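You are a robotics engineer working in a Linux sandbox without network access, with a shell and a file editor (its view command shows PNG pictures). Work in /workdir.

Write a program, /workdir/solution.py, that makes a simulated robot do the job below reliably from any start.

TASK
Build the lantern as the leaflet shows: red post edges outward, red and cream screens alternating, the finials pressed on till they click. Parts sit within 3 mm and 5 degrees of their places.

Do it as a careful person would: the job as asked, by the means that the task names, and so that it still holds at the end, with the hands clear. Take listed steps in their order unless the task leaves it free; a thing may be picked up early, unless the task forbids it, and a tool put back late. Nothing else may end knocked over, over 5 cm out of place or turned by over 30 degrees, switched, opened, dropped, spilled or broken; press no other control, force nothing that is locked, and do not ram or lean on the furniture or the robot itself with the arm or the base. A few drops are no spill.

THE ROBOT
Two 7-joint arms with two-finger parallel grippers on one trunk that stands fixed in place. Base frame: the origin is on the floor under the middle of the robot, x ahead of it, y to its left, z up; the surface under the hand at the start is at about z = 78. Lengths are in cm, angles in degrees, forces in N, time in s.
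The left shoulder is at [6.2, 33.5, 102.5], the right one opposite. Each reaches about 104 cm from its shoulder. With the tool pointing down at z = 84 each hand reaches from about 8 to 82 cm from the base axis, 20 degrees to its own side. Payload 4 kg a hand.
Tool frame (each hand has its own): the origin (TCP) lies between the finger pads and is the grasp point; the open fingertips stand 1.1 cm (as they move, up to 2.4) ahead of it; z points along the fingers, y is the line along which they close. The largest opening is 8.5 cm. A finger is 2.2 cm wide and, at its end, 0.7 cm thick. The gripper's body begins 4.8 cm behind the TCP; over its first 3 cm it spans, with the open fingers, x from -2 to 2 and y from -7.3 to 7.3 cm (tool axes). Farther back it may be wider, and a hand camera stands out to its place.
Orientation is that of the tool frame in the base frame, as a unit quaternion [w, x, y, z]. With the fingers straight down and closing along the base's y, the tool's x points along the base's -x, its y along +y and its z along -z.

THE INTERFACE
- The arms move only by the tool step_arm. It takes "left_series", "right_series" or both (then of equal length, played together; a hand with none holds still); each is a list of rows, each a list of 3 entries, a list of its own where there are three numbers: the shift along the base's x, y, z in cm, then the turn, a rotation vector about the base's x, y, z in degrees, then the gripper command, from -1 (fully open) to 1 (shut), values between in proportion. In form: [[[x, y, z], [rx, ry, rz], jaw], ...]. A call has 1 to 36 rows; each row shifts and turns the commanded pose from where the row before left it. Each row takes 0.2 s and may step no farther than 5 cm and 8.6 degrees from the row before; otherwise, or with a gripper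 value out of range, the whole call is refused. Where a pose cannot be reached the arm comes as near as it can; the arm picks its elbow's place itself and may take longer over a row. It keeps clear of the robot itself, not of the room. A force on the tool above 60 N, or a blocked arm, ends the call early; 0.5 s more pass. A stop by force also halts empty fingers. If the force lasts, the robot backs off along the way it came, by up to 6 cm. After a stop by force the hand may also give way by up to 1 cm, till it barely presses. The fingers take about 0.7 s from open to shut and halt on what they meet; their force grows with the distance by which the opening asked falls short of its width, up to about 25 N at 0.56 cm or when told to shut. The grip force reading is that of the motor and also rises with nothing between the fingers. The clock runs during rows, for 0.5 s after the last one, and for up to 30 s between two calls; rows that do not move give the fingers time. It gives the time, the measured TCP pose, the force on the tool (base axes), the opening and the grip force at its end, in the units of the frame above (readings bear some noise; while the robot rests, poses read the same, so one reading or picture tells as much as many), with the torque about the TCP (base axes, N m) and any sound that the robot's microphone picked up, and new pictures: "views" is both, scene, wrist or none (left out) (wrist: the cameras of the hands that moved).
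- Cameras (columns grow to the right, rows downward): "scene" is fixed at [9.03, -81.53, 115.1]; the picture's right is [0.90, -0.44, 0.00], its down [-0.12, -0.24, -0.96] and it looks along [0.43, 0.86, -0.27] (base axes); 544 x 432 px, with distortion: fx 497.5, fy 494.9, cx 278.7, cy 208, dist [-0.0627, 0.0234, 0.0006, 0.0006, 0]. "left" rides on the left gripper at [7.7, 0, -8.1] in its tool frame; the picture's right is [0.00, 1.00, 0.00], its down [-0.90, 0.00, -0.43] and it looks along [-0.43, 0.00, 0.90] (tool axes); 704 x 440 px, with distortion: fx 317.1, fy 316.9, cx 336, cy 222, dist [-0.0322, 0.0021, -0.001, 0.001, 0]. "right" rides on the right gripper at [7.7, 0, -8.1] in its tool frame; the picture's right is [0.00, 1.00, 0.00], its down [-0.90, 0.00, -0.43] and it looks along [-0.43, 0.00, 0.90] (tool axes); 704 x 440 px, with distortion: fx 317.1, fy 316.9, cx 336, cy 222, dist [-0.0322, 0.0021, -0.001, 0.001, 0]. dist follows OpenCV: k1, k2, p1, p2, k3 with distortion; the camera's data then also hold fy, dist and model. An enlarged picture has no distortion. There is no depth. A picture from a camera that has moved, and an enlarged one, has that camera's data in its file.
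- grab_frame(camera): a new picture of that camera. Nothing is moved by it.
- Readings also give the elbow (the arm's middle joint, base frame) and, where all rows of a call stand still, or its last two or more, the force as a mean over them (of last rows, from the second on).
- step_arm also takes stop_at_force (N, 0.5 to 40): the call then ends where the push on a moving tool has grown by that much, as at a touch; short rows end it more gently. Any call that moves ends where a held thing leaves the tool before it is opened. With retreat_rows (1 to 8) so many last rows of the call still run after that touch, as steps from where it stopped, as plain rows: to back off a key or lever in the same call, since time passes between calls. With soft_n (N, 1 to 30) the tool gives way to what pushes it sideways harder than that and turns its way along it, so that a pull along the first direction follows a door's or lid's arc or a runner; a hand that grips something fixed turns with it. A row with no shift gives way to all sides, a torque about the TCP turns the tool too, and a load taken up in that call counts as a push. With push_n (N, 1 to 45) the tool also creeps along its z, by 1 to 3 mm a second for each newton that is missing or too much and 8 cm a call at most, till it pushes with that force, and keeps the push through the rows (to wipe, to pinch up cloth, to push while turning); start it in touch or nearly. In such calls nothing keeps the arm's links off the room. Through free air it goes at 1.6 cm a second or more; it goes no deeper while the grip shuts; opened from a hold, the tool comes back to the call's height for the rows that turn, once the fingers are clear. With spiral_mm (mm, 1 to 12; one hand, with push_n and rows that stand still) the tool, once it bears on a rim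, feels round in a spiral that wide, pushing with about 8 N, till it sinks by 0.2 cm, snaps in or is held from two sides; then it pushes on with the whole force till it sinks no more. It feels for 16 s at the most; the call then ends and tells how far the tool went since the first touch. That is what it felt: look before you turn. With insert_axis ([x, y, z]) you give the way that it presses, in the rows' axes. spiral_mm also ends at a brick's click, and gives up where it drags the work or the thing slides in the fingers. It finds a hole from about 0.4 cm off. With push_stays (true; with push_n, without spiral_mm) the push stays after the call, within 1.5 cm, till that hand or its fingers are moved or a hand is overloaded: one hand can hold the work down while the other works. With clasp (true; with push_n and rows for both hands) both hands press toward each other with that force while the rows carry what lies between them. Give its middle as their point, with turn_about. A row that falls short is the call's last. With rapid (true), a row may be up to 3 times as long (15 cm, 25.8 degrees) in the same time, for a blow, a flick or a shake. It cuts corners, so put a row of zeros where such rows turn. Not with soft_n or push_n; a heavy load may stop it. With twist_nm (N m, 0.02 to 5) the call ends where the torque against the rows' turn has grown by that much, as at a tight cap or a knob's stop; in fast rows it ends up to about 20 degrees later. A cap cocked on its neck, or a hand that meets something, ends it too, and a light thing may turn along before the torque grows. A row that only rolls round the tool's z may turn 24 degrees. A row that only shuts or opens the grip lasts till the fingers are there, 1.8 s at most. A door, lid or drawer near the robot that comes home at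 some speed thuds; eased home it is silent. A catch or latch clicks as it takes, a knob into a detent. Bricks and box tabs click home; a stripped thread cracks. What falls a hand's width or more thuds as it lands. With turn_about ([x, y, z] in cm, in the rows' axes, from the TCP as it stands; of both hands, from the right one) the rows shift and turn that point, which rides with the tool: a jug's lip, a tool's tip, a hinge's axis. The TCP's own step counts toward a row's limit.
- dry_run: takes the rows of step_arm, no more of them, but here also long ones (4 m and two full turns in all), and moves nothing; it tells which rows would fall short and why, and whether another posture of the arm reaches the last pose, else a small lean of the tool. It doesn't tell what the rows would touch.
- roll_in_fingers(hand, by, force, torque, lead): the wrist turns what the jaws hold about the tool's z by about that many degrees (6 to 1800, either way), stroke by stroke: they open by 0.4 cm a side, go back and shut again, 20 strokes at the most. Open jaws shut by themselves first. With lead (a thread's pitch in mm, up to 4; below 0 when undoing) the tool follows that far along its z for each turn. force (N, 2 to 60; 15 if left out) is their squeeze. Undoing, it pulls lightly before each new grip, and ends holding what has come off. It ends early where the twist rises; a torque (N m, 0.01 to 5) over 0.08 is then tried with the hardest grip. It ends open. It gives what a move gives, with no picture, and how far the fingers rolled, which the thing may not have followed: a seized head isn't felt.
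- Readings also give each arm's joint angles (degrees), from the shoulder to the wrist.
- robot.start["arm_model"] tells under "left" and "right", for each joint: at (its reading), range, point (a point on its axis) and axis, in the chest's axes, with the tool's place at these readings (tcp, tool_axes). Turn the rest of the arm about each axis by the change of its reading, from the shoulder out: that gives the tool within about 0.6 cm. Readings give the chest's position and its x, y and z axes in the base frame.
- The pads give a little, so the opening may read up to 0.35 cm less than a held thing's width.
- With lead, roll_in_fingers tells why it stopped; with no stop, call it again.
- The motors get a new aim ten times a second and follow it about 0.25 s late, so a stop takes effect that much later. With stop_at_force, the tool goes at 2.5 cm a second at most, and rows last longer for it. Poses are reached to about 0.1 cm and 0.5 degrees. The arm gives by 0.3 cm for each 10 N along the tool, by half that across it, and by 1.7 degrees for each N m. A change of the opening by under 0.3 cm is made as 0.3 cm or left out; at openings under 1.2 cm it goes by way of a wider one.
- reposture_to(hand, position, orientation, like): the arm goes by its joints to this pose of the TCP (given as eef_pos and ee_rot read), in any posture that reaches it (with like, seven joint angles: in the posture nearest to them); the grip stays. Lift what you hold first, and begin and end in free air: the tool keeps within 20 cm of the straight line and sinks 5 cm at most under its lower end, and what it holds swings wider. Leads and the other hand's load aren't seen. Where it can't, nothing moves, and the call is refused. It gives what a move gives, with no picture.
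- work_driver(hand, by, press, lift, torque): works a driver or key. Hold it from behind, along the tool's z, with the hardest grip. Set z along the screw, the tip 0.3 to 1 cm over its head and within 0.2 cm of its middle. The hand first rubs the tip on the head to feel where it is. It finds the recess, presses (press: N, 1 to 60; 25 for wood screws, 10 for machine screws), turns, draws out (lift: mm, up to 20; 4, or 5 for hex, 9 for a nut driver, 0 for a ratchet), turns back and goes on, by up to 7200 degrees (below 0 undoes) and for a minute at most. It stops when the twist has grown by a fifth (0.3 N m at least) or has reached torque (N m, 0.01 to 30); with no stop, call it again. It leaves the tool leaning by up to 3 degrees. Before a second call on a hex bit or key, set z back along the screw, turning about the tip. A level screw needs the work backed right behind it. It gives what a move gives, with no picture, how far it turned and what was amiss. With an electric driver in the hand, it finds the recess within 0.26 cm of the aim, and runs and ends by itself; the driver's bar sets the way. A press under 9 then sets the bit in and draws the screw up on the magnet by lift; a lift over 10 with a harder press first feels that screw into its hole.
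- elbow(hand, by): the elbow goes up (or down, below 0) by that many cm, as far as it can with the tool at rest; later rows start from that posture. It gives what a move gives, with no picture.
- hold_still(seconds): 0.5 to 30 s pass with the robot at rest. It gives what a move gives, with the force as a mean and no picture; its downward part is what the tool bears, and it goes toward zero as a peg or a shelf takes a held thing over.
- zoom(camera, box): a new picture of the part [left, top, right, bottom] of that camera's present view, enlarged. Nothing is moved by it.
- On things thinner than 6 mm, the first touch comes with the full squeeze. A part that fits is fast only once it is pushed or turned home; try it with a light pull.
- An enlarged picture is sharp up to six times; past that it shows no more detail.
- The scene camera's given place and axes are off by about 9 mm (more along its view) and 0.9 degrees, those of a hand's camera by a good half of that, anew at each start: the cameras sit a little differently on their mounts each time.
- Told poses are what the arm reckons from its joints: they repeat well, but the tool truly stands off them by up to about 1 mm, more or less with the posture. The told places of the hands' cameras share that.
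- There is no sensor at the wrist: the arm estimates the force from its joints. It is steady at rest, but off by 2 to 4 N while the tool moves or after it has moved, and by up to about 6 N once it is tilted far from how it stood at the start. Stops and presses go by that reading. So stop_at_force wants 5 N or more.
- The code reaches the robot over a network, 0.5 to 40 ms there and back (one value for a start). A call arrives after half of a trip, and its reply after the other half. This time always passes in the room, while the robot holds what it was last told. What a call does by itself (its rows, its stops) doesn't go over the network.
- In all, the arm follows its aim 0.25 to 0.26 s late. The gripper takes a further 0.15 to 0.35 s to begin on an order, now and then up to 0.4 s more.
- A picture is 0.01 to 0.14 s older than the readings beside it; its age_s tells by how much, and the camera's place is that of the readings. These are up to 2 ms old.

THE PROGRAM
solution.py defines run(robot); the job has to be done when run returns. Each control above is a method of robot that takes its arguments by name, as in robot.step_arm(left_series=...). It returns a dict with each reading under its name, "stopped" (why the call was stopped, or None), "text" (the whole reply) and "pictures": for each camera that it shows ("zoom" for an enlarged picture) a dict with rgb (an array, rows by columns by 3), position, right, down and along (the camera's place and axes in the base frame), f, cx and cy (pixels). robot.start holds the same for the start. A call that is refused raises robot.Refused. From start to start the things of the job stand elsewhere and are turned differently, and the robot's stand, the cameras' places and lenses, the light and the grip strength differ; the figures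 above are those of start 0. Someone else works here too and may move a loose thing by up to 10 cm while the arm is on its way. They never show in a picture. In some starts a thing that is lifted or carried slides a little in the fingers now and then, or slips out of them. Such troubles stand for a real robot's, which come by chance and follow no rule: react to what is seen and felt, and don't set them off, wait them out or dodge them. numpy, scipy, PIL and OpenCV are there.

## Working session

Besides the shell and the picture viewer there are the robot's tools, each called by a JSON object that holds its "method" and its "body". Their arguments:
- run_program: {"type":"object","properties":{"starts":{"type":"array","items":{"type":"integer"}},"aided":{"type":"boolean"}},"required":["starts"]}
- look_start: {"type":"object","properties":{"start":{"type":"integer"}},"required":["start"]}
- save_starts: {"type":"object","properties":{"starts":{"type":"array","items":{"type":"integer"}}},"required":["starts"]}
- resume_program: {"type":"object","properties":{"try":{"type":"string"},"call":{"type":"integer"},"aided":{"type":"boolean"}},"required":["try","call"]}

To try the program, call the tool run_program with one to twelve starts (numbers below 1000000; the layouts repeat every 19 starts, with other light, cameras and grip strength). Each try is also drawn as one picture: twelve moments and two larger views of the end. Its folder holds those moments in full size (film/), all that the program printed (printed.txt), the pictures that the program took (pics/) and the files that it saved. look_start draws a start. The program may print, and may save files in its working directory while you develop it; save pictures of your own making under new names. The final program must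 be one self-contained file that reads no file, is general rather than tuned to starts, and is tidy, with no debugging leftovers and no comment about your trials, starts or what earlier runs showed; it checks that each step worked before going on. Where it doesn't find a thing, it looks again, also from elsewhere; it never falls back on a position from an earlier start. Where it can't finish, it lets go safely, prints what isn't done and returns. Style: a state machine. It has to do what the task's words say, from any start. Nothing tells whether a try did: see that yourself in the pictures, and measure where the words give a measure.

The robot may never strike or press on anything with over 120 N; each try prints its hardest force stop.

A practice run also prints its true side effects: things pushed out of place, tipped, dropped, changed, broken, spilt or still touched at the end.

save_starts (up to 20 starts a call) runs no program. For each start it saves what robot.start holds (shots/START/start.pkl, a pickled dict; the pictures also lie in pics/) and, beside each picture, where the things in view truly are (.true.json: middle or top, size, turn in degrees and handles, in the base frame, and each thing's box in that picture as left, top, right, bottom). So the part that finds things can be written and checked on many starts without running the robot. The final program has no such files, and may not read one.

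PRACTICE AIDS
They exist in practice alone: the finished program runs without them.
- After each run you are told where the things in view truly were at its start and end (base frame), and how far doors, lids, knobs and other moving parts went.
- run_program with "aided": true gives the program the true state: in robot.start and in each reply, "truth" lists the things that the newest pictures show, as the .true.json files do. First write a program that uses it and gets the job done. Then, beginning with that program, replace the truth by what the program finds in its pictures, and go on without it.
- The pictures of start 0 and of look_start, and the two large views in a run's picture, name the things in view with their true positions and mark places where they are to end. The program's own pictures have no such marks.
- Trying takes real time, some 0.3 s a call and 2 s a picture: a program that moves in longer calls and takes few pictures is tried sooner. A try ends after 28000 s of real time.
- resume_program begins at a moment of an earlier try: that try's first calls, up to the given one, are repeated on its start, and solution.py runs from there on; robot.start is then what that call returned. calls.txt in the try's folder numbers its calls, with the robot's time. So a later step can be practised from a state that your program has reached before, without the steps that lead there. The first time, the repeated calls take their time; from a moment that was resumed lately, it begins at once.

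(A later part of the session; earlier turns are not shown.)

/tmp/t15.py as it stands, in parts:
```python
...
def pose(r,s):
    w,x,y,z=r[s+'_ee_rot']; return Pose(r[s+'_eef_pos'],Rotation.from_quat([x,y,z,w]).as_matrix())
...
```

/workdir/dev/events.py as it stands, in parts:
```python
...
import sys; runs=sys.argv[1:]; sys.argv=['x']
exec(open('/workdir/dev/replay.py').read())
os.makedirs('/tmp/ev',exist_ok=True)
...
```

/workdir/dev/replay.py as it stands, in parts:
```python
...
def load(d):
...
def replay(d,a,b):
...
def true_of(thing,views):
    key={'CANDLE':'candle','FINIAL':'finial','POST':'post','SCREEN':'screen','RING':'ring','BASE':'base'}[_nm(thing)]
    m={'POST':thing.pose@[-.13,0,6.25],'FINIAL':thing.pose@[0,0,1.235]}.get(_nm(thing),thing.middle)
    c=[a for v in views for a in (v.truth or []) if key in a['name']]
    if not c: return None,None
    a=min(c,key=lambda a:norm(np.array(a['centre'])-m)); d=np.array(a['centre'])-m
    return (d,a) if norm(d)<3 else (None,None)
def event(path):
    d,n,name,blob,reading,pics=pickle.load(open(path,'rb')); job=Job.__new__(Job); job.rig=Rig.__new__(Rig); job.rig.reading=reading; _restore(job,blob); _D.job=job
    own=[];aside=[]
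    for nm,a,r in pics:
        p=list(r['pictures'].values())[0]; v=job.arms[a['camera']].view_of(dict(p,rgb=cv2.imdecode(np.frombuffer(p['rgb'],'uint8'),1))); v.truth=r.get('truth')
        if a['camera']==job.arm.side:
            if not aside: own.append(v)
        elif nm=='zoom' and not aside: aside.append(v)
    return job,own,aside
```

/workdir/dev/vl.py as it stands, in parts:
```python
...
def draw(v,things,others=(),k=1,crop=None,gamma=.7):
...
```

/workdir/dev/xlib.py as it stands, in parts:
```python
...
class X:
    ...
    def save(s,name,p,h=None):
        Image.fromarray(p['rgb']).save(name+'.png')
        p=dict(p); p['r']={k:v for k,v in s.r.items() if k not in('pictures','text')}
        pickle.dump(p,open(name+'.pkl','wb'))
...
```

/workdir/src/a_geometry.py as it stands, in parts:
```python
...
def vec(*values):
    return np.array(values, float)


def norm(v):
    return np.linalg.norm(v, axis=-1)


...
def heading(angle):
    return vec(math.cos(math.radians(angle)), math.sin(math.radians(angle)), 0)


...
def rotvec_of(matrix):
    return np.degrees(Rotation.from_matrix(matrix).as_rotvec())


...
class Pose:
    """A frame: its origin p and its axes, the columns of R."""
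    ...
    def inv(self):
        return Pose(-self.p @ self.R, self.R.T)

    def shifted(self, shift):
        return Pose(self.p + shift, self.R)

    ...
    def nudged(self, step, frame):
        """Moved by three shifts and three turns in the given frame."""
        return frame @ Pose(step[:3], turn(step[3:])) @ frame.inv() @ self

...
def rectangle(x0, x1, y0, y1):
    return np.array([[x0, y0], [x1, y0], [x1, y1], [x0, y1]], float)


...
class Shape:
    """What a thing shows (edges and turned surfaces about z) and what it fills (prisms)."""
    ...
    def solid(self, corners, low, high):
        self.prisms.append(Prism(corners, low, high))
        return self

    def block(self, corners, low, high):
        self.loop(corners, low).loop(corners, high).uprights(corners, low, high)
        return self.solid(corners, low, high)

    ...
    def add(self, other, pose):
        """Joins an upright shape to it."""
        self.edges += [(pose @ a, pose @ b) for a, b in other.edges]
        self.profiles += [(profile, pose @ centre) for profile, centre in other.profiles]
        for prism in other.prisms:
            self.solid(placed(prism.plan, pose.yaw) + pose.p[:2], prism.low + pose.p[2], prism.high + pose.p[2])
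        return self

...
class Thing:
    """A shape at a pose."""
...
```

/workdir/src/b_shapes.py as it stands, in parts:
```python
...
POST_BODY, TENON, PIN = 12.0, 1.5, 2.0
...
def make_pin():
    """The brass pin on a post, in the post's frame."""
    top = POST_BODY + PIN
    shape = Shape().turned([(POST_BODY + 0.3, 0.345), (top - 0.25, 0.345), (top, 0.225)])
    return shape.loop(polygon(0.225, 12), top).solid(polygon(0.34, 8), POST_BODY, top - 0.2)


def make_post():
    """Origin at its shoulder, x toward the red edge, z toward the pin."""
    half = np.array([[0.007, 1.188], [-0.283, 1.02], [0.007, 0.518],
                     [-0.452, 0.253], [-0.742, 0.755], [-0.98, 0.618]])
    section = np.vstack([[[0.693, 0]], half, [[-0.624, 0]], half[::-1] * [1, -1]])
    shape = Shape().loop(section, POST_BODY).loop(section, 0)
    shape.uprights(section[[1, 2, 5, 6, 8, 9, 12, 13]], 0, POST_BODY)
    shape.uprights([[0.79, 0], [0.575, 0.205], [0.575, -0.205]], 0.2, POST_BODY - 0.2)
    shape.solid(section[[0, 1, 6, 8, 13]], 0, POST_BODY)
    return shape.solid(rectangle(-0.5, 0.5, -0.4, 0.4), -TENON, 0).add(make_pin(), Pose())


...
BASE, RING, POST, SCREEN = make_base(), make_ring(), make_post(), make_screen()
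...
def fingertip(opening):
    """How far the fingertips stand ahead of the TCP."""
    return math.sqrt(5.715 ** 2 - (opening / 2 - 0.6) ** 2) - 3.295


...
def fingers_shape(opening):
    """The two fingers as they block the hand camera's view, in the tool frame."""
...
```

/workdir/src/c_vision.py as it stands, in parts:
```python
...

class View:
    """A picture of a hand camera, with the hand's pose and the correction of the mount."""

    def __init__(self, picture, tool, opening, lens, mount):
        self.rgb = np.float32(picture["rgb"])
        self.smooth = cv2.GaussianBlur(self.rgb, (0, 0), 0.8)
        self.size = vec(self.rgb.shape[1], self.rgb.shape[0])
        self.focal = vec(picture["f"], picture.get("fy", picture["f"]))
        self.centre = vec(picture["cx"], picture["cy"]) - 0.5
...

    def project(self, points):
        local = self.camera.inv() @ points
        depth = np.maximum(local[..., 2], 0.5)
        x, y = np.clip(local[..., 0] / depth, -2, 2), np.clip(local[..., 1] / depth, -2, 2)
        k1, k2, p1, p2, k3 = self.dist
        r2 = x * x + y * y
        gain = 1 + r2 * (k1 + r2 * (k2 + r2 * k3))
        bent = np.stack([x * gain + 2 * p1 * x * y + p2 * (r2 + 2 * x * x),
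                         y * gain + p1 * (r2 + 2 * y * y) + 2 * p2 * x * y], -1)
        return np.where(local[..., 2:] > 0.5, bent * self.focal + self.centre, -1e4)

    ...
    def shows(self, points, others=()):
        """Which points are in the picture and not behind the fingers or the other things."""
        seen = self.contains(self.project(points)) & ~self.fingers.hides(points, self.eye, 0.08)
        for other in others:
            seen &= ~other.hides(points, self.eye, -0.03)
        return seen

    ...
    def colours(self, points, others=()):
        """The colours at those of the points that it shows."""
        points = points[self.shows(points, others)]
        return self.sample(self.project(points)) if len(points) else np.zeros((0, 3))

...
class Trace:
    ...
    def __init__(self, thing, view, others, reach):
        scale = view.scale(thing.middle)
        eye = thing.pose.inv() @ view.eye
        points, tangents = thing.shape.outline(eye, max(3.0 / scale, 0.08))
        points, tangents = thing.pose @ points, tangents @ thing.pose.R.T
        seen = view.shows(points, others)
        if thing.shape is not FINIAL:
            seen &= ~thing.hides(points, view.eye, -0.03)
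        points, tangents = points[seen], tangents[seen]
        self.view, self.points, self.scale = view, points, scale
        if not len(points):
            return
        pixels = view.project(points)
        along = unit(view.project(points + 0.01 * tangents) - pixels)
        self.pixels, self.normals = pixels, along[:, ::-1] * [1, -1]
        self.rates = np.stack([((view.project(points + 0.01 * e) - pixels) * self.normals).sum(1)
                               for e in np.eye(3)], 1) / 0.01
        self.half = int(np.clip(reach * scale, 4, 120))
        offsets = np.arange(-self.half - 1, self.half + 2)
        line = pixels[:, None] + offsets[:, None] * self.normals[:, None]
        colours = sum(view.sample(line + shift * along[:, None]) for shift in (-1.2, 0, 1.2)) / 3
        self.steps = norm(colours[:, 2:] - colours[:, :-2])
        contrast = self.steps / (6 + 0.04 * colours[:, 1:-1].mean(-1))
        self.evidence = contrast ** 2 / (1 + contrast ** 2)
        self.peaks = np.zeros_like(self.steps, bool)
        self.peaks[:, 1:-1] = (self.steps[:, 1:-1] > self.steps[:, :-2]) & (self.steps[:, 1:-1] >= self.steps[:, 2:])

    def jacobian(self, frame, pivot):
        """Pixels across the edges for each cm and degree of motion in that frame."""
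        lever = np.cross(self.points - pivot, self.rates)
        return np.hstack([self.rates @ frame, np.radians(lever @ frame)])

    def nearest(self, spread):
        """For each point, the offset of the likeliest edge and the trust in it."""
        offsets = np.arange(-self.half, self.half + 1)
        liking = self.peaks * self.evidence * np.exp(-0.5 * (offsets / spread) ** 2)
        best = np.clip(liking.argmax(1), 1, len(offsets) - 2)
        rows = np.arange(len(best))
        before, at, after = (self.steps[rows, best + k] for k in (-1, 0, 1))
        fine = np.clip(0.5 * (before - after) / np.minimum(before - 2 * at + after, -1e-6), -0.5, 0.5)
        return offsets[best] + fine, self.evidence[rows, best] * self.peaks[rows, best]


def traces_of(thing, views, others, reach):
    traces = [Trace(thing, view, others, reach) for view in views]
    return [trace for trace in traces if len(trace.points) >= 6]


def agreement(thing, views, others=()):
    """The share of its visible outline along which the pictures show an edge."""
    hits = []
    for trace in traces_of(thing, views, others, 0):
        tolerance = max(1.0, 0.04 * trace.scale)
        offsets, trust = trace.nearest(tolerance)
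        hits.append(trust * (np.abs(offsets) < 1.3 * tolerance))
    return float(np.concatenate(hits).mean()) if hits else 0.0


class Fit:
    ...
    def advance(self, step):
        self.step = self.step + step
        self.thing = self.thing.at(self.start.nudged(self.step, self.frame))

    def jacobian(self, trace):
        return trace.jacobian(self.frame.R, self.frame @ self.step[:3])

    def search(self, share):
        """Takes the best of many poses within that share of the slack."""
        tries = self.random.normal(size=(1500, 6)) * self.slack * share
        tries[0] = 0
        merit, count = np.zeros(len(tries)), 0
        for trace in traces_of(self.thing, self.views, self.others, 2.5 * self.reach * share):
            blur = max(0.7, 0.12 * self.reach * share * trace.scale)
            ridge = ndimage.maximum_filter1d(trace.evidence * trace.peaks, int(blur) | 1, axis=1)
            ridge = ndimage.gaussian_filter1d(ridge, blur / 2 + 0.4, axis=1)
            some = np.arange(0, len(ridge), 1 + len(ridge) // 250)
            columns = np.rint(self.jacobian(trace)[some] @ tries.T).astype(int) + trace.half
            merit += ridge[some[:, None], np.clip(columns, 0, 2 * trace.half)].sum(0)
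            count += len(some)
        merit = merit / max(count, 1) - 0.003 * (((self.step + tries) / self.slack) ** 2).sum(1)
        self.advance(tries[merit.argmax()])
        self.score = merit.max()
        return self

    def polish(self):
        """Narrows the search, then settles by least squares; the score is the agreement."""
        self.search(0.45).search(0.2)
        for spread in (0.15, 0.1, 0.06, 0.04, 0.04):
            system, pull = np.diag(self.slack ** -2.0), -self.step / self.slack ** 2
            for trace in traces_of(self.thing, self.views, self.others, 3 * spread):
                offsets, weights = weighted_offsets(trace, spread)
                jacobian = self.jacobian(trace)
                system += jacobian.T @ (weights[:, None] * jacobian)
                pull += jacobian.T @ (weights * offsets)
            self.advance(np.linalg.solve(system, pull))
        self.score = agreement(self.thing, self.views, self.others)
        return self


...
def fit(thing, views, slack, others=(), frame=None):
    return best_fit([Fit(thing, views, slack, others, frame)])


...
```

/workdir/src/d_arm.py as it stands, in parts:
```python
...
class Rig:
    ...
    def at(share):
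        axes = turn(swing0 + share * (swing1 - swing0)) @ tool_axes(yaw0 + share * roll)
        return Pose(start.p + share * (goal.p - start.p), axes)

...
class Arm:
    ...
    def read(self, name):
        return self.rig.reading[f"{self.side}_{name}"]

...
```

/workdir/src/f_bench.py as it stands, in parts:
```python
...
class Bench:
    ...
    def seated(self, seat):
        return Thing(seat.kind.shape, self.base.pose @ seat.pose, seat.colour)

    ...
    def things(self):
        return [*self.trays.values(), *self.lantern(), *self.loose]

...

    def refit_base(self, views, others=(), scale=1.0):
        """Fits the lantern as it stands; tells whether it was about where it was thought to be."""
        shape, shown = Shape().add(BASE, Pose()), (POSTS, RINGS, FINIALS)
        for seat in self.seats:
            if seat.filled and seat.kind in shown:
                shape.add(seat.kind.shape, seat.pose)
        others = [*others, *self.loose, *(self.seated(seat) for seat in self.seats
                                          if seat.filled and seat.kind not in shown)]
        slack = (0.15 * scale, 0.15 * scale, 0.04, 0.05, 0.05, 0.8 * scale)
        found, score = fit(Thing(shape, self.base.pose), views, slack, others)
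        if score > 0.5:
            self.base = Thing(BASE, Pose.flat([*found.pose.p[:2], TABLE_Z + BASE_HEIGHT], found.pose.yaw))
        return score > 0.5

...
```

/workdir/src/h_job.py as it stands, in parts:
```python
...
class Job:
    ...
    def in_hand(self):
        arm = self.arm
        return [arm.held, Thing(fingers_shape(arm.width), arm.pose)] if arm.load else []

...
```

```bash
cd /workdir && cp -r src /tmp/src_012 && python3 - <<'EOF'
import re
p='src/b_shapes.py'; s=open(p).read()
s=s.replace("return shape.solid(rectangle(-0.5, 0.5, -0.4, 0.4), -TENON, 0).add(make_pin(), Pose())","return shape.block(rectangle(-0.5, 0.5, -0.4, 0.4), -TENON, 0).add(make_pin(), Pose())")
open(p,'w').write(s)
p='src/c_vision.py'; s=open(p).read()
s=s.replace('''    def nearest(self, spread):''','''    def hits(self):
        """For each point, how well the picture shows an edge right there."""
        tolerance = max(1.0, 0.04 * self.scale)
        offsets, trust = self.nearest(tolerance)
        return trust * (np.abs(offsets) < 1.3 * tolerance)

    def nearest(self, spread):''')
a=s.index('    hits = []\n    for trace in traces_of(thing, views, others, 0):'); b=s.index('    return float(np.concatenate(hits)')
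s=s[:a]+'    hits = [trace.hits() for trace in traces_of(thing, views, others, 0)]\n'+s[b:]
a=s.index('    def search(self, share):'); b=s.index('        self.advance(tries[merit.argmax()])')
s=s[:a]+'''    def weights(self, trace):
        return np.ones(len(trace.points))

    def agreement(self):
        traces = traces_of(self.thing, self.views, self.others, 0)
        weights = [self.weights(trace) for trace in traces]
        return sum(each @ trace.hits() for each, trace in zip(weights, traces)) / max(sum(map(sum, weights)), 1e-6)

    def search(self, share):
        """Takes the best of many poses within that share of the slack."""
        tries = self.random.normal(size=(1500, 6)) * self.slack * share
        tries[0] = 0
        merit, total = np.zeros(len(tries)), 1e-6
        for trace in traces_of(self.thing, self.views, self.others, 2.5 * self.reach * share):
            blur = max(0.7, 0.12 * self.reach * share * trace.scale)
            ridge = ndimage.maximum_filter1d(trace.evidence * trace.peaks, int(blur) | 1, axis=1)
            ridge = ndimage.gaussian_filter1d(ridge, blur / 2 + 0.4, axis=1)
            weights = self.weights(trace)
            some = np.flatnonzero(weights > 0.05 * weights.max())
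            some = some[::1 + len(some) // 250]
            columns = np.rint(self.jacobian(trace)[some] @ tries.T).astype(int) + trace.half
            merit += weights[some] @ ridge[some[:, None], np.clip(columns, 0, 2 * trace.half)]
            total += weights[some].sum()
        merit = merit / total - 0.003 * (((self.step + tries) / self.slack) ** 2).sum(1)
'''+s[b:]
s=s.replace("        self.score = agreement(self.thing, self.views, self.others)\n        return self\n",'''        self.score = self.agreement()
        return self


class Slide(Fit):
    """A fit of a part that may have slid between the pads.  Only the edges that sliding would
    shift count, and each view has about the same say, however few such edges it shows."""

    def weights(self, trace):
        sway = norm(self.jacobian(trace) * SLIDING) / trace.scale
        weights = np.minimum(sway / 0.25, 1) ** 2
        return weights / (weights.sum() + 4)
''')
s=s.replace("class View:","SLIDING = vec(0.5, 0, 0.5, 0, 3, 0)      # how far a part may slide and turn, in the tool's axes\n\n\nclass View:")
s=s.replace('''    def project(self, points):''','''    def register(self, thing, others):
        """Shifts the camera so that it shows the thing where that is known to be."""
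        found, score = fit(thing, [self], (0.15, 0.15, 0.15, 0, 0, 0), others)
        if score > 0.4:
            self.camera = self.camera.shifted(thing.pose.p - found.pose.p)
            self.eye = self.camera.p

    def project(self, points):''')
open(p,'w').write(s)
p='src/f_bench.py'; s=open(p).read()
a=s.index('    def refit_base('); b=s.index('        slack = (0.15 * scale, 0.15 * scale, 0.04')
s=s[:a]+'''    def frame(self):
        """The base with the posts, ring and finials on it as one thing, and what may hide it."""
        shape, shown = Shape().add(BASE, Pose()), (POSTS, RINGS, FINIALS)
        for seat in self.seats:
            if seat.filled and seat.kind in shown:
                shape.add(seat.kind.shape, seat.pose)
        rest = [self.seated(seat) for seat in self.seats if seat.filled and seat.kind not in shown]
        return Thing(shape, self.base.pose), self.loose + rest

    def refit_base(self, views, others=(), scale=1.0):
        """Fits the lantern as it stands; tells whether it was about where it was thought to be."""
        frame, hiding = self.frame()
'''+s[b:].replace("fit(Thing(shape, self.base.pose), views, slack, others)","fit(frame, views, slack, [*others, *hiding])")
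open(p,'w').write(s)
EOF
cat > /tmp/t17.py <<'EOF'
import sys; A=sys.argv[1:]; sys.argv=['x']
exec(open('dev/replay.py').read())
exec(open('/tmp/sl.py').read())
rnd=np.random.default_rng(0)
for path in sorted(glob.glob('/tmp/ev/*%s.pkl'%A[0]))[int(A[1])::int(A[2])]:
    job,own,aside=event(path); arm,bench=job.arm,job.bench; prior=arm.load
    bench.refit_base(own,job.in_hand()); frame,hid=bench.frame()
    for v in aside: e=v.eye; v.register(frame,hid+job.in_hand()); reg=v.eye-e
    pads=Pose([0,0,fingertip(arm.width)-1]); out=[]
    for k in range(int(A[3])+1):
        a=rnd.uniform(0,360); m=rnd.uniform(.25,.8)
        step=np.array([m*heading(a)[0],0,m*heading(a)[1],0,rnd.normal()*2,0])*(k>0)
        arm.load=prior.at(prior.pose.nudged(step,pads)); info=see_load(arm,own,aside,bench.things())
        if k==0:
            ref=arm.load.pose; tr,_=true_of(arm.held,own); e=ref.p-prior.pose.p; r=rotvec_of(ref.R@prior.pose.R.T)
            out.append('d%3.0f %3.0f %3.0f r%4.1f T%s %s'%(*100*e,r[1],'-' if tr is None else '%3.0f %3.0f %3.0f'%tuple(-100*tr@arm.pose.R),info))
        else:
            e=arm.load.pose.p-ref.p; r=rotvec_of(arm.load.pose.R@ref.R.T)[1]
            out.append('ok' if abs(e[0])<.08 and abs(e[2])<.2 and abs(r)<.7 else '%3.0f %3.0f r%.1f %s'%(100*e[0],100*e[2],r,info))
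    print(path[16:-4].replace('rt','')[:8],'reg%2.0f'%(100*norm(reg)),' | '.join(out).replace('0.','.'),flush=True)
EOF
cat > /tmp/sl.py <<'EOF'
def see_load(self, views, aside, others):
    pads = self.pose @ Pose([0, 0, fingertip(self.width) - 1])
    others = [*others, Thing(fingers_shape(self.width), self.pose)]
    held, score = fit(self.held, views, (0.04, 0.05, 0.03, 0.2, 0.2, 0.5), others, pads)
    firm = Slide(held, views + aside, (0.06,0,0.08,0,0.4,0), others, pads).polish()
    slid = Slide(held, views + aside, SLIDING, others, pads).search(1.0).polish()
    best = slid if slid.score > firm.score + 0.1 else firm
    held = Slide(best.thing, views, (0.06, 0.03, 0.02, 0.1, 0.2, 0.3), others, pads).polish().thing
    self.load = held.at(self.pose.inv() @ held.pose)
    return '(%.2f %.2f)'%(firm.score,slid.score)
EOF
time (python3 /tmp/t17.py screen 0 2 4 > /tmp/o1.txt 2>&1 & python3 /tmp/t17.py screen 1 2 4 > /tmp/o2.txt 2>&1; wait); cat /tmp/o1.txt /tmp/o2.txt
```

```text
t10_219_ reg 9 d -4  -0   4 r .3 T -6  -3   5 (.87 .87) |  42   5 r1.9 (.37 .58) | ok |  61 -54 r1.3 (.47 .69) |   8 -49 r-.8 (.44 .79)
t10_262_ reg 4 d -2   3   0 r-.2 T -3  -0   2 (.74 .72) | ok | ok | ok | ok
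t10_303_ reg 8 d -2   1  -2 r-.3 T -3   2   3 (.91 .90) | ok |  23  63 r2.4 (.28 .55) | ok | ok
t3_295_s reg12 d-11 -14   7 r-.1 T-15 -12   2 (.45 .45) | 100 -37 r3.4 (.35 .46) |  -2  39 r.7 (.30 .53) |   1  21 r.7 (.58 .56) | ok
t6_249_s reg 7 d  1 -10  -7 r .3 T -8 -14  -4 (.63 .61) | ok |  32   3 r1.4 (.35 .50) | ok | ok
t6_290_s reg16 d-19  -6  -0 r-.4 T-16  -5   2 (.40 .37) |  28 -59 r.8 (.46 .40) |  38 -110 r-1.1 (.33 .55) |  32 -70 r2.1 (.42 .50) |  68 -70 r3.9 (.43 .50)
t7_218_s reg14 d  1  -8  -6 r .2 T 15  -6 -10 (.44 .48) | -30  15 r-.1 (.34 .51) | -16 -45 r-1.0 (.42 .66) | -36  16 r-.3 (.32 .48) | -35  15 r-.3 (.38 .49)
t7_260_s reg 8 d  5 -10  -8 r .3 T -5  -7  -9 (.63 .68) |  10  -0 r.4 (.38 .61) |  19  -1 r.6 (.44 .66) |  44   1 r1.9 (.60 .67) |  19  -0 r.6 (.26 .66)
t7_302_s reg 6 d -4  -9  -8 r .2 T -7  -8   1 (.74 .69) | ok |  64  35 r1.0 (.30 .39) | ok | ok
t8_228_s reg13 d -9  -1  -5 r-.2 T -4   6  -8 (.67 .68) | ok |  -6  21 r.1 (.25 .64) | ok | ok
t9_201_s reg20 d-37 -15  12 r .5 T-12 -16  14 (.33 .65) |  13 -64 r-1.3 (.39 .62) | ok |  11 -53 r-1.1 (.52 .66) |  11 -53 r-1.1 (.37 .66)
t10_241_ reg 7 d -9  -3   3 r .0 T -5   5   4 (.90 .91) |  62 -58 r1.3 (.40 .68) | ok |  56 -58 r1.0 (.36 .65) | ok
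t10_282_ reg 9 d -1   3   5 r .1 T -6   6   4 (.72 .72) | ok | ok | ok |   8 -54 r-.8 (.35 .54)
t10_324_ reg 4 d -1   1  -4 r-.0 T -0  -5  -2 (.77 .79) |  12   1 r.4 (.55 .74) |  14  -0 r.5 (.36 .71) | ok |  14   1 r.6 (.39 .76)
t6_227_s reg12 d 10  -7  -5 r .3 T  3  -8  -5 (.54 .62) | ok |  13  -1 r.5 (.48 .65) |  14  -1 r.6 (.47 .63) |  -9 -37 r-1.2 (.62 .62)
t6_270_s reg10 d-13 -11   5 r-.3 T -8 -10   6 (.67 .65) | ok | ok | ok | ok
t6_311_s reg16 d  2 -10   9 r .4 T-12  -9  10 (.63 .62) |   7 -57 r-.0 (.54 .62) | ok | ok |   8   1 r.2 (.36 .63)
t7_239_s reg14 d-13 -12   8 r-.1 T-12  -8   4 (.53 .59) |  93 -53 r3.0 (.38 .50) |  61 -113 r.1 (.36 .63) |  36  -4 r1.9 (.32 .53) |  19   1 r1.2 (.39 .52)
t7_281_s reg19 d  8 -10  -0 r .1 T  1  -8  -3 (.71 .70) | ok |  -8   1 r-.2 (.48 .71) | ok | ok
t7_323_s reg16 d -2  -6  -2 r .1 T-11  -7   1 (.70 .72) | ok | ok | ok | ok
t8_250_s reg18 d 10   5  65 r .9 T  1   7   8 (.56 .67) | -18  -2 r-.8 (.14 .73) |  14 -37 r-.4 (.54 .63) | ok | -18  -2 r-.8 (.45 .70)
real	1m1.435s
user	2m0.704s
sys	0m0.227s
```

```bash
cd /workdir && cat > /tmp/t18.py <<'EOF'
import sys; sys.argv=['x']
exec(open('dev/replay.py').read())
for path in sorted(glob.glob('/tmp/ev/*.pkl')):
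    job,own,aside=event(path); arm=job.arm
    tr,a=true_of(arm.held,own+aside)
    if tr is None: continue
    e=tr@arm.pose.R
    if norm(e)>.17 or (a.get('tilt') or 0)>1.2: print(path[12:-4],e,{k:v for k,v in a.items() if k in('tilt','yaw','size')},'lean',round(arm.held.pose.lean,1))
print(a)
EOF
python3 /tmp/t18.py
```

```text
Traceback (most recent call last):
  File "/tmp/t18.py", line 5, in <module>
    tr,a=true_of(arm.held,own+aside)
                 ^^^^^^^^
  File "/workdir/src/d_arm.py", line 117, in held
    return self.load.at(self.pose @ self.load.pose)
           ^^^^^^^^^^^^
AttributeError: 'NoneType' object has no attribute 'at'
```

```bash
cd /workdir && sed -i 's/_restore(job,blob); _D.job=job$/_restore(job,blob); _D.job=job; job.arm=job.carrier()/' dev/replay.py && tail -9 dev/replay.py | head -2 && python3 /tmp/t18.py
```

```text
def event(path):
    d,n,name,blob,reading,pics=pickle.load(open(path,'rb')); job=Job.__new__(Job); job.rig=Rig.__new__(Rig); job.rig.reading=reading; _restore(job,blob); _D.job=job; job.arm=job.carrier()
start10_071_candle [ 0.02 -0.05  0.06] {'size': [4.0, 4.0, 8.1], 'yaw': -162.0, 'tilt': 2} lean 0.4
start3_149_candle [ 0.19 -0.04  0.03] {'size': [4.0, 4.0, 8.1], 'yaw': -129.0, 'tilt': 0} lean 0.2
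start3_171_post [ 0.11  0.03 -0.23] {'size': [1.7, 2.4, 15.5], 'yaw': -35.0, 'tilt': 1} lean 0.2
start6_159_post [ 0.05 -0.05 -0.16] {'size': [1.7, 2.4, 15.5], 'yaw': -150.0, 'tilt': 0} lean 0.2
start7_073_candle [ 0.18 -0.04  0.04] {'size': [4.0, 4.0, 8.1], 'yaw': -55.0, 'tilt': 0} lean 0.3
start7_509_finial [ 0.19 -0.04 -0.06] {'size': [1.8, 1.8, 2.5], 'yaw': -153.0, 'tilt': 1} lean 0.0
start8_103_post [-0.01 -0.   -0.26] {'size': [1.7, 2.4, 15.5], 'yaw': -45.0, 'tilt': 0} lean 0.1
start8_250_screen [-0.   -0.02  0.58] {'size': [7.0, 0.4, 11.8], 'yaw': -165.0, 'tilt': 0} lean 0.4
start9_118_post [ 0.18 -0.03 -0.  ] {'size': [1.7, 2.4, 15.5], 'yaw': -107.0, 'tilt': 0} lean 0.3
start9_201_screen [-0.3   0.04 -0.03] {'size': [7.0, 0.4, 11.8], 'yaw': -46.0, 'tilt': 0} lean 0.3
{'name': 'lantern screen', 'centre': [56.3, 2.6, 101.6], 'size': [7.0, 0.4, 11.8], 'yaw': -46.0, 'tilt': 0, 'foot_top_z': [95.7, 107.5]}
```

```bash
cd /workdir && cat > /tmp/t19.py <<'EOF'
import sys; A=sys.argv[1:]; sys.argv=['x']
exec(open('dev/replay.py').read())
exec(open('/tmp/sl.py').read())
ims=[]
for k in A:
    job,own,aside=event(glob.glob('/tmp/ev/*%s*'%k)[0]); arm,bench=job.arm,job.bench
    bench.refit_base(own,job.in_hand()); frame,hid=bench.frame()
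    for v in aside: v.register(frame,hid+job.in_hand())
    print(see_load(arm,own,aside,bench.things()))
    oth=[Thing(fingers_shape(arm.width),arm.pose)]
    foot=arm.held.pose@[0,0,0]
    for v,pt,w in ((own[1],arm.pose@(arm.load.pose.p+[3.5,0,0]),110),(own[0],arm.pose@[-2,0,0],110),(aside[0],None,0)):
        im=draw(v,[arm.held,frame] if pt is None else [arm.held],oth)
        if pt is not None:
            c=np.clip(v.project(pt),w,v.size-w).astype(int); im=cv2.resize(np.array(im)[c[1]-w:c[1]+w,c[0]-w*4//5:c[0]+w*4//5],None,fx=2,fy=2,interpolation=cv2.INTER_CUBIC)
        ims.append(np.array(im))
rows=[np.hstack(ims[i:i+3]) for i in range(0,len(ims),3)]
Image.fromarray(np.vstack(rows)).save('/tmp/a.png')
EOF
rm -f /tmp/a.png; python3 /tmp/t19.py t7_218 t6_290
```

```text
(0.44 0.48)
(0.40 0.37)Traceback (most recent call last):
  File "/tmp/t19.py", line 17, in <module>
    rows=[np.hstack(ims[i:i+3]) for i in range(0,len(ims),3)]
          ~~~~~~~~~^^^^^^^^^^^^
    return _nx.concatenate(arrs, 1, dtype=dtype, casting=casting)
           ~~~~~~~~~~~~~~~^^^^^^^^^^^^^^^^^^^^^^^^^^^^^^^^^^^^^^^
ValueError: all the input array dimensions except for the concatenation axis must match exactly, but along dimension 0, the array at index 0 has size 440 and the array at index 2 has size 442
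```

View /tmp/a.png

```text
The path /tmp/a.png does not exist. Please provide a valid path.
```

```bash
cd /workdir && sed -i 's/ims.append(np.array(im))/ims.append(cv2.resize(np.array(im),(352 if pt is not None else 704,440)))/' /tmp/t19.py && python3 /tmp/t19.py t7_218 t6_290
```

```text
(0.44 0.48)
(0.40 0.37)
```

View /tmp/a.png

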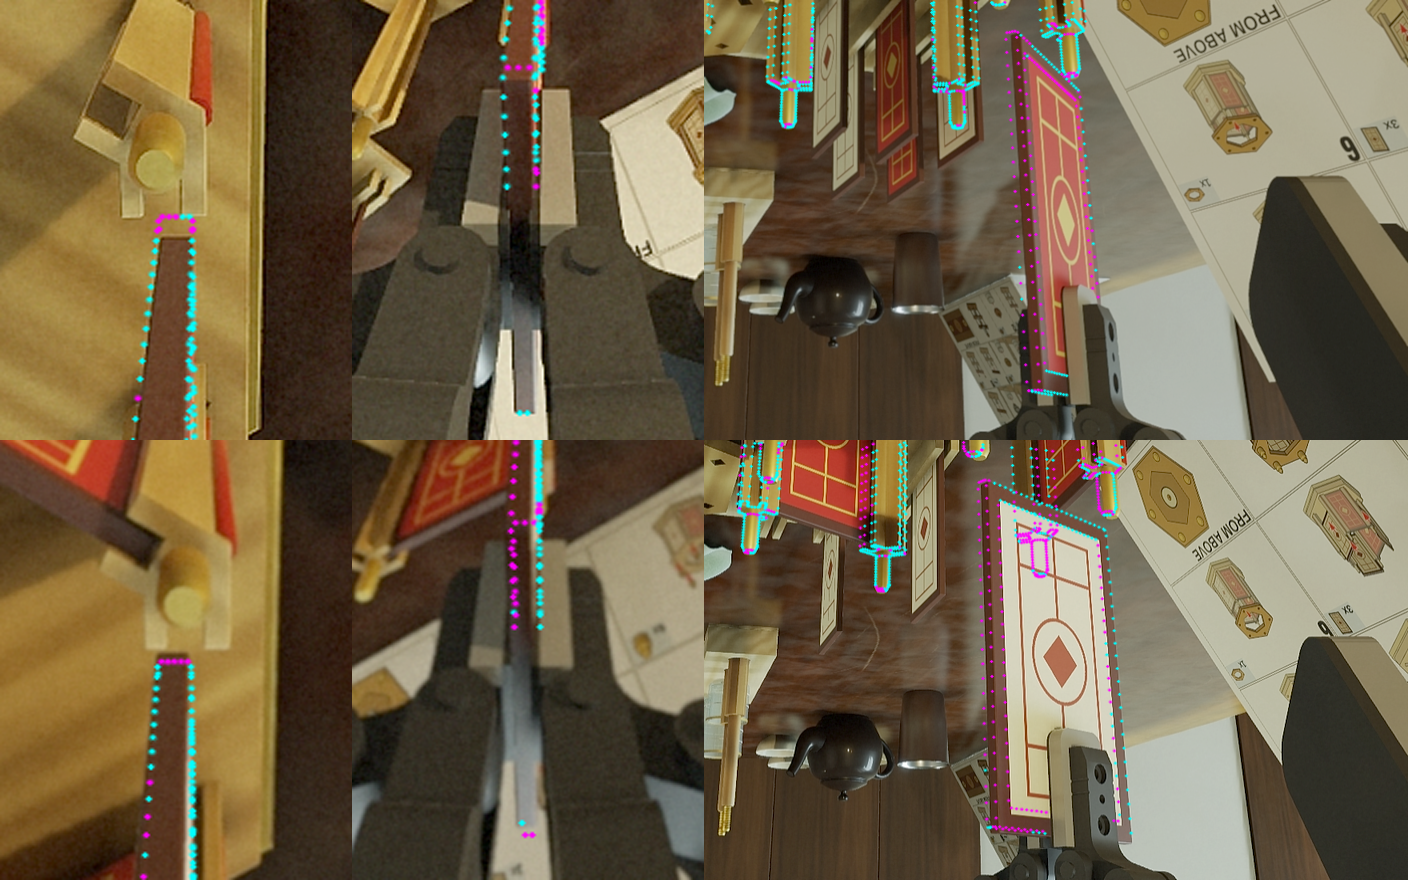

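```bash
cd /workdir && python3 - <<'EOF'
p='src/c_vision.py'; s=open(p).read()
s=s.replace('''        contrast = self.steps / (6 + 0.04 * colours[:, 1:-1].mean(-1))
        self.evidence = contrast ** 2 / (1 + contrast ** 2)''','''        self.contrast = self.steps / (6 + 0.04 * colours[:, 1:-1].mean(-1))
        self.evidence = self.contrast ** 2 / (1 + self.contrast ** 2)''')
open(p,'w').write(s)
s=open('/tmp/t17.py').read()
s=s.replace("    bench.refit_base(own,job.in_hand()); frame,hid=bench.frame()\n","").replace("    for v in aside: e=v.eye; v.register(frame,hid+job.in_hand()); reg=v.eye-e\n","")
s=s.replace("'reg%2.0f'%(100*norm(reg)),","").replace("rnd.normal()*2","rnd.normal()*ROT").replace("rnd.uniform(.25,.8)","rnd.uniform(.25,.7)")
open('/tmp/t17.py','w').write(s)
EOF
cat > /tmp/sl.py <<'EOF'
ROT=0.; K=float(os.environ.get('K',3)); HW=float(os.environ.get('HW',1))
def slide_merit(thing, views, aside, others, pads, tries, blur):
    merit=np.zeros(len(tries)); reach=np.abs(tries[:,:3]).max()*1.5+12*np.radians(np.abs(tries[:,4]).max())
    for trace in traces_of(thing, views+aside, others, reach+.3):
        jac=trace.jacobian(pads.R,pads.p)
        w=np.minimum(norm(jac*SLIDING)/trace.scale/.25,1)**2
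        some=np.flatnonzero(w>.05); some=some[::1+len(some)//120]
        if not len(some): continue
        b=max(1.0,(max(blur,.13) if trace.view in aside else blur)*trace.scale)
        ev=(trace.peaks*trace.contrast**2/(K*K+trace.contrast**2))[some]
        off=np.arange(-int(2.5*b),int(2.5*b)+1)
        ridge=ndimage.grey_dilation(np.log(ev+1e-4),structure=(-.5*(off/b)**2)[None],mode='constant',cval=-9); ridge=np.exp(ridge)
        cols=np.clip(np.rint(jac[some]@tries.T).astype(int)+trace.half,0,2*trace.half)
        merit+=(HW if trace.view in aside else 1)*(w[some]@np.take_along_axis(ridge,cols,1))/(w[some].sum()+3)
    return merit
def grid(x,z,r): return np.array([[a,0,b,0,c,0] for a in x for b in z for c in r])
def see_load(self, views, aside, others):
    pads = self.pose @ Pose([0, 0, fingertip(self.width) - 1])
    others = [*others, Thing(fingers_shape(self.width), self.pose)]
    held, score = fit(self.held, views, (0.02, 0.05, 0.02, 0.2, 0.1, 0.5), others, pads)
    tries=grid(np.arange(-.92,.93,.04),np.arange(-.96,.97,.06),[0])
    m=slide_merit(held,views,aside,others,pads,tries,.06); d2=(tries[:,:3]**2).sum(1)
    near=m[d2<.012].max(); m2=m-.15*(1-np.exp(-d2/2/.12**2))-.05*d2; k=m2.argmax()
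    held=held.at(held.pose.nudged(tries[k],pads))
    tries=grid(np.arange(-.12,.121,.01),[0],[0])
    j=(slide_merit(held,views,[],others,pads,tries,.025)-3*tries[:,0]**2).argmax()
    held=held.at(held.pose.nudged(tries[j],pads))
    self.load = held.at(self.pose.inv() @ held.pose)
    return '(%.2f %.2f)'%(near,m[k])
EOF
time (python3 /tmp/t17.py screen 0 1 4 > /tmp/o1.txt 2>&1 & python3 /tmp/t17.py post 1 2 4 > /tmp/o2.txt 2>&1; wait); cat /tmp/o1.txt /tmp/o2.txt | sed 's/ r *-\?\.[0-9]//g; s/ok | ok/okok/g'
```

```text
t10_219_ d -2  -0  -6 T -1  -4  -5 (1.63 1.63) | okok | okok
t10_241_ d-10  -3   5 T -7   5   7 (1.65 1.65) | okok | okok
t10_262_ d  0   3   0 T -3  -1   2 (1.68 1.68) | okok | okok
t10_282_ d -1   3  -0 T -5   6  -1 (1.79 1.79) | okok | okok
t10_303_ d  2   1   0 T -1   2   6 (1.64 1.64) | okok | okok
t10_324_ d -0   1   0 T  1  -5   2 (1.39 1.39) | ok |  23 -43 (1.21 1.25) | ok |  21 -42 (.86 1.24)
t3_295_s d -6 -14   6 T-10 -12   1 (1.23 1.23) | okok | ok |  -7  43 (1.12 1.09)
t6_227_s d -0  -7  -6 T -5  -8  -7 (1.15 1.15) | okok | okok
t6_249_s d -6 -10  -6 T-12 -14  -4 (1.39 1.39) | okok | okok
t6_270_s d-10 -11  -0 T -8 -10   1 (1.00 1.00) | ok |  26  52 (.88 .99) |  24  59 (.81 1.03) | ok
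t6_290_s d -4  -6  -6 T -6  -6  -5 (1.30 1.30) | okok | okok
t6_311_s d  2 -10  -6 T -8  -9  -6 (1.18 1.18) | okok | okok
t7_218_s d-28  -8  12 T-13  -6   8 (.89 1.28) | okok | okok
t7_239_s d  5 -12 -36 T  5  -7 -40 (.95 1.15) | okok | ok | -29  48 (.97 .97)
t7_260_s d -1  -9  -0 T -9  -7  -2 (1.53 1.53) | okok | okok
t7_281_s d -3 -11   6 T -9  -8   3 (1.50 1.50) |  37 -39 (.53 1.28) |  40 -58 (.59 1.33) | ok |  38 -56 (.62 1.33)
t7_302_s d -6  -9 -12 T -7  -8  -4 (1.65 1.70) | okok | okok
t7_323_s d -5  -6   6 T-13  -7   8 (1.43 1.43) | okok | okok
t8_228_s d -8  -0  -6 T -6   6  -9 (1.08 1.08) | ok |  16 -67 (.48 1.09) |  14 -62 (.43 1.11) | -14  63 (.98 .97)
t8_250_s d -8   4  60 T -8   6   2 (.64 1.19) | okok |  10 -21 (.54 1.05) | ok
t9_201_s d-34 -13  -6 T -4 -15  -3 (.68 1.25) | okok | okok
t10_116_ d  1  -4   7 T -3   2   9 (1.58 1.58) | okok | okok
t10_157_ d  0  -2   0 T -0   1  -2 (1.72 1.72) | okok | okok
t10_197_ d  2   3  -1 T -0   3  -1 (1.73 1.73) | okok | okok
t3_192_p d  7   2  -7 T -6  -3  -7 (1.25 1.24) | okok | ok |   8 -15 (1.16 1.22)
t3_233_p d  7  -2  -6 T -5   1 -12 (1.59 1.59) | ok | -21  82 (1.00 1.13) |  -8  45 (.84 1.07) |  11 -11 (.67 1.42)
t3_273_p d  2  -6  -0 T-11  -6   4 (1.36 1.35) | okok |  25 -77 (.68 1.12) | ok
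t4_100_p d  1  -1  -1 T  4  16  -5 (1.32 1.32) | okok | okok
t4_140_p d  2  -3   0 T -6  -7  -5 (1.26 1.25) | ok |   3  36 (.54 1.03) |  12 -13 (1.22 1.22) | ok
t4_213_p d  4   3  -0 T -1  -4   2 (1.53 1.53) | okok | -18  15 (.59 1.15) | ok
t6_116_p d -2   1  -7 T  0   5 -10 (1.45 1.45) | okok | okok
t6_159_p d  4  -1 -12 T -1   6   3 (1.57 1.65) | okok | okok
t6_202_p d  8   1  -5 T -9  -0  -5 (1.63 1.63) | ok |  15  64 (1.06 1.05) | ok |  17 -52 (1.13 1.38)
t7_115_p d 10   3  -6 T -4   1 -12 (1.22 1.22) |   5  42 (.97 .95) | ok |  17 -14 (.73 1.04) |  18 -18 (.92 1.16)
t7_156_p d -2  -7  -1 T-13 -12  -0 (1.69 1.69) |  -6  25 (1.53 1.53) | okok | ok
t7_196_p d  4   6  -6 T -8   1  -8 (1.46 1.46) | okok |  27  21 (.73 1.05) | ok
t8_123_p d -3   2  -0 T -8   5 -11 (1.22 1.22) |  -8   9 (.63 .94) | ok |  -8  23 (.59 .93) | ok
t8_165_p d  2  -8  -0 T  1  -4  -4 (1.65 1.63) | okok |  12 -39 (1.43 1.43) | ok
t8_206_p d  3   7   0 T  4   8  -2 (1.35 1.34) | okok | okok
t9_098_p d  0  -1  -7 T -7  -7  -9 (1.32 1.32) | okok | ok | -18  58 (1.00 1.00)
t9_138_p d  3  -5  -0 T-10  -2  -6 (1.76 1.76) | okok |  11 -45 (1.17 1.53) | ok
t9_178_p d  5  -2  -6 T  3  -3  -7 (1.59 1.59) | okok | okok
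real	0m41.630s
user	1m21.745s
sys	0m0.234s
```

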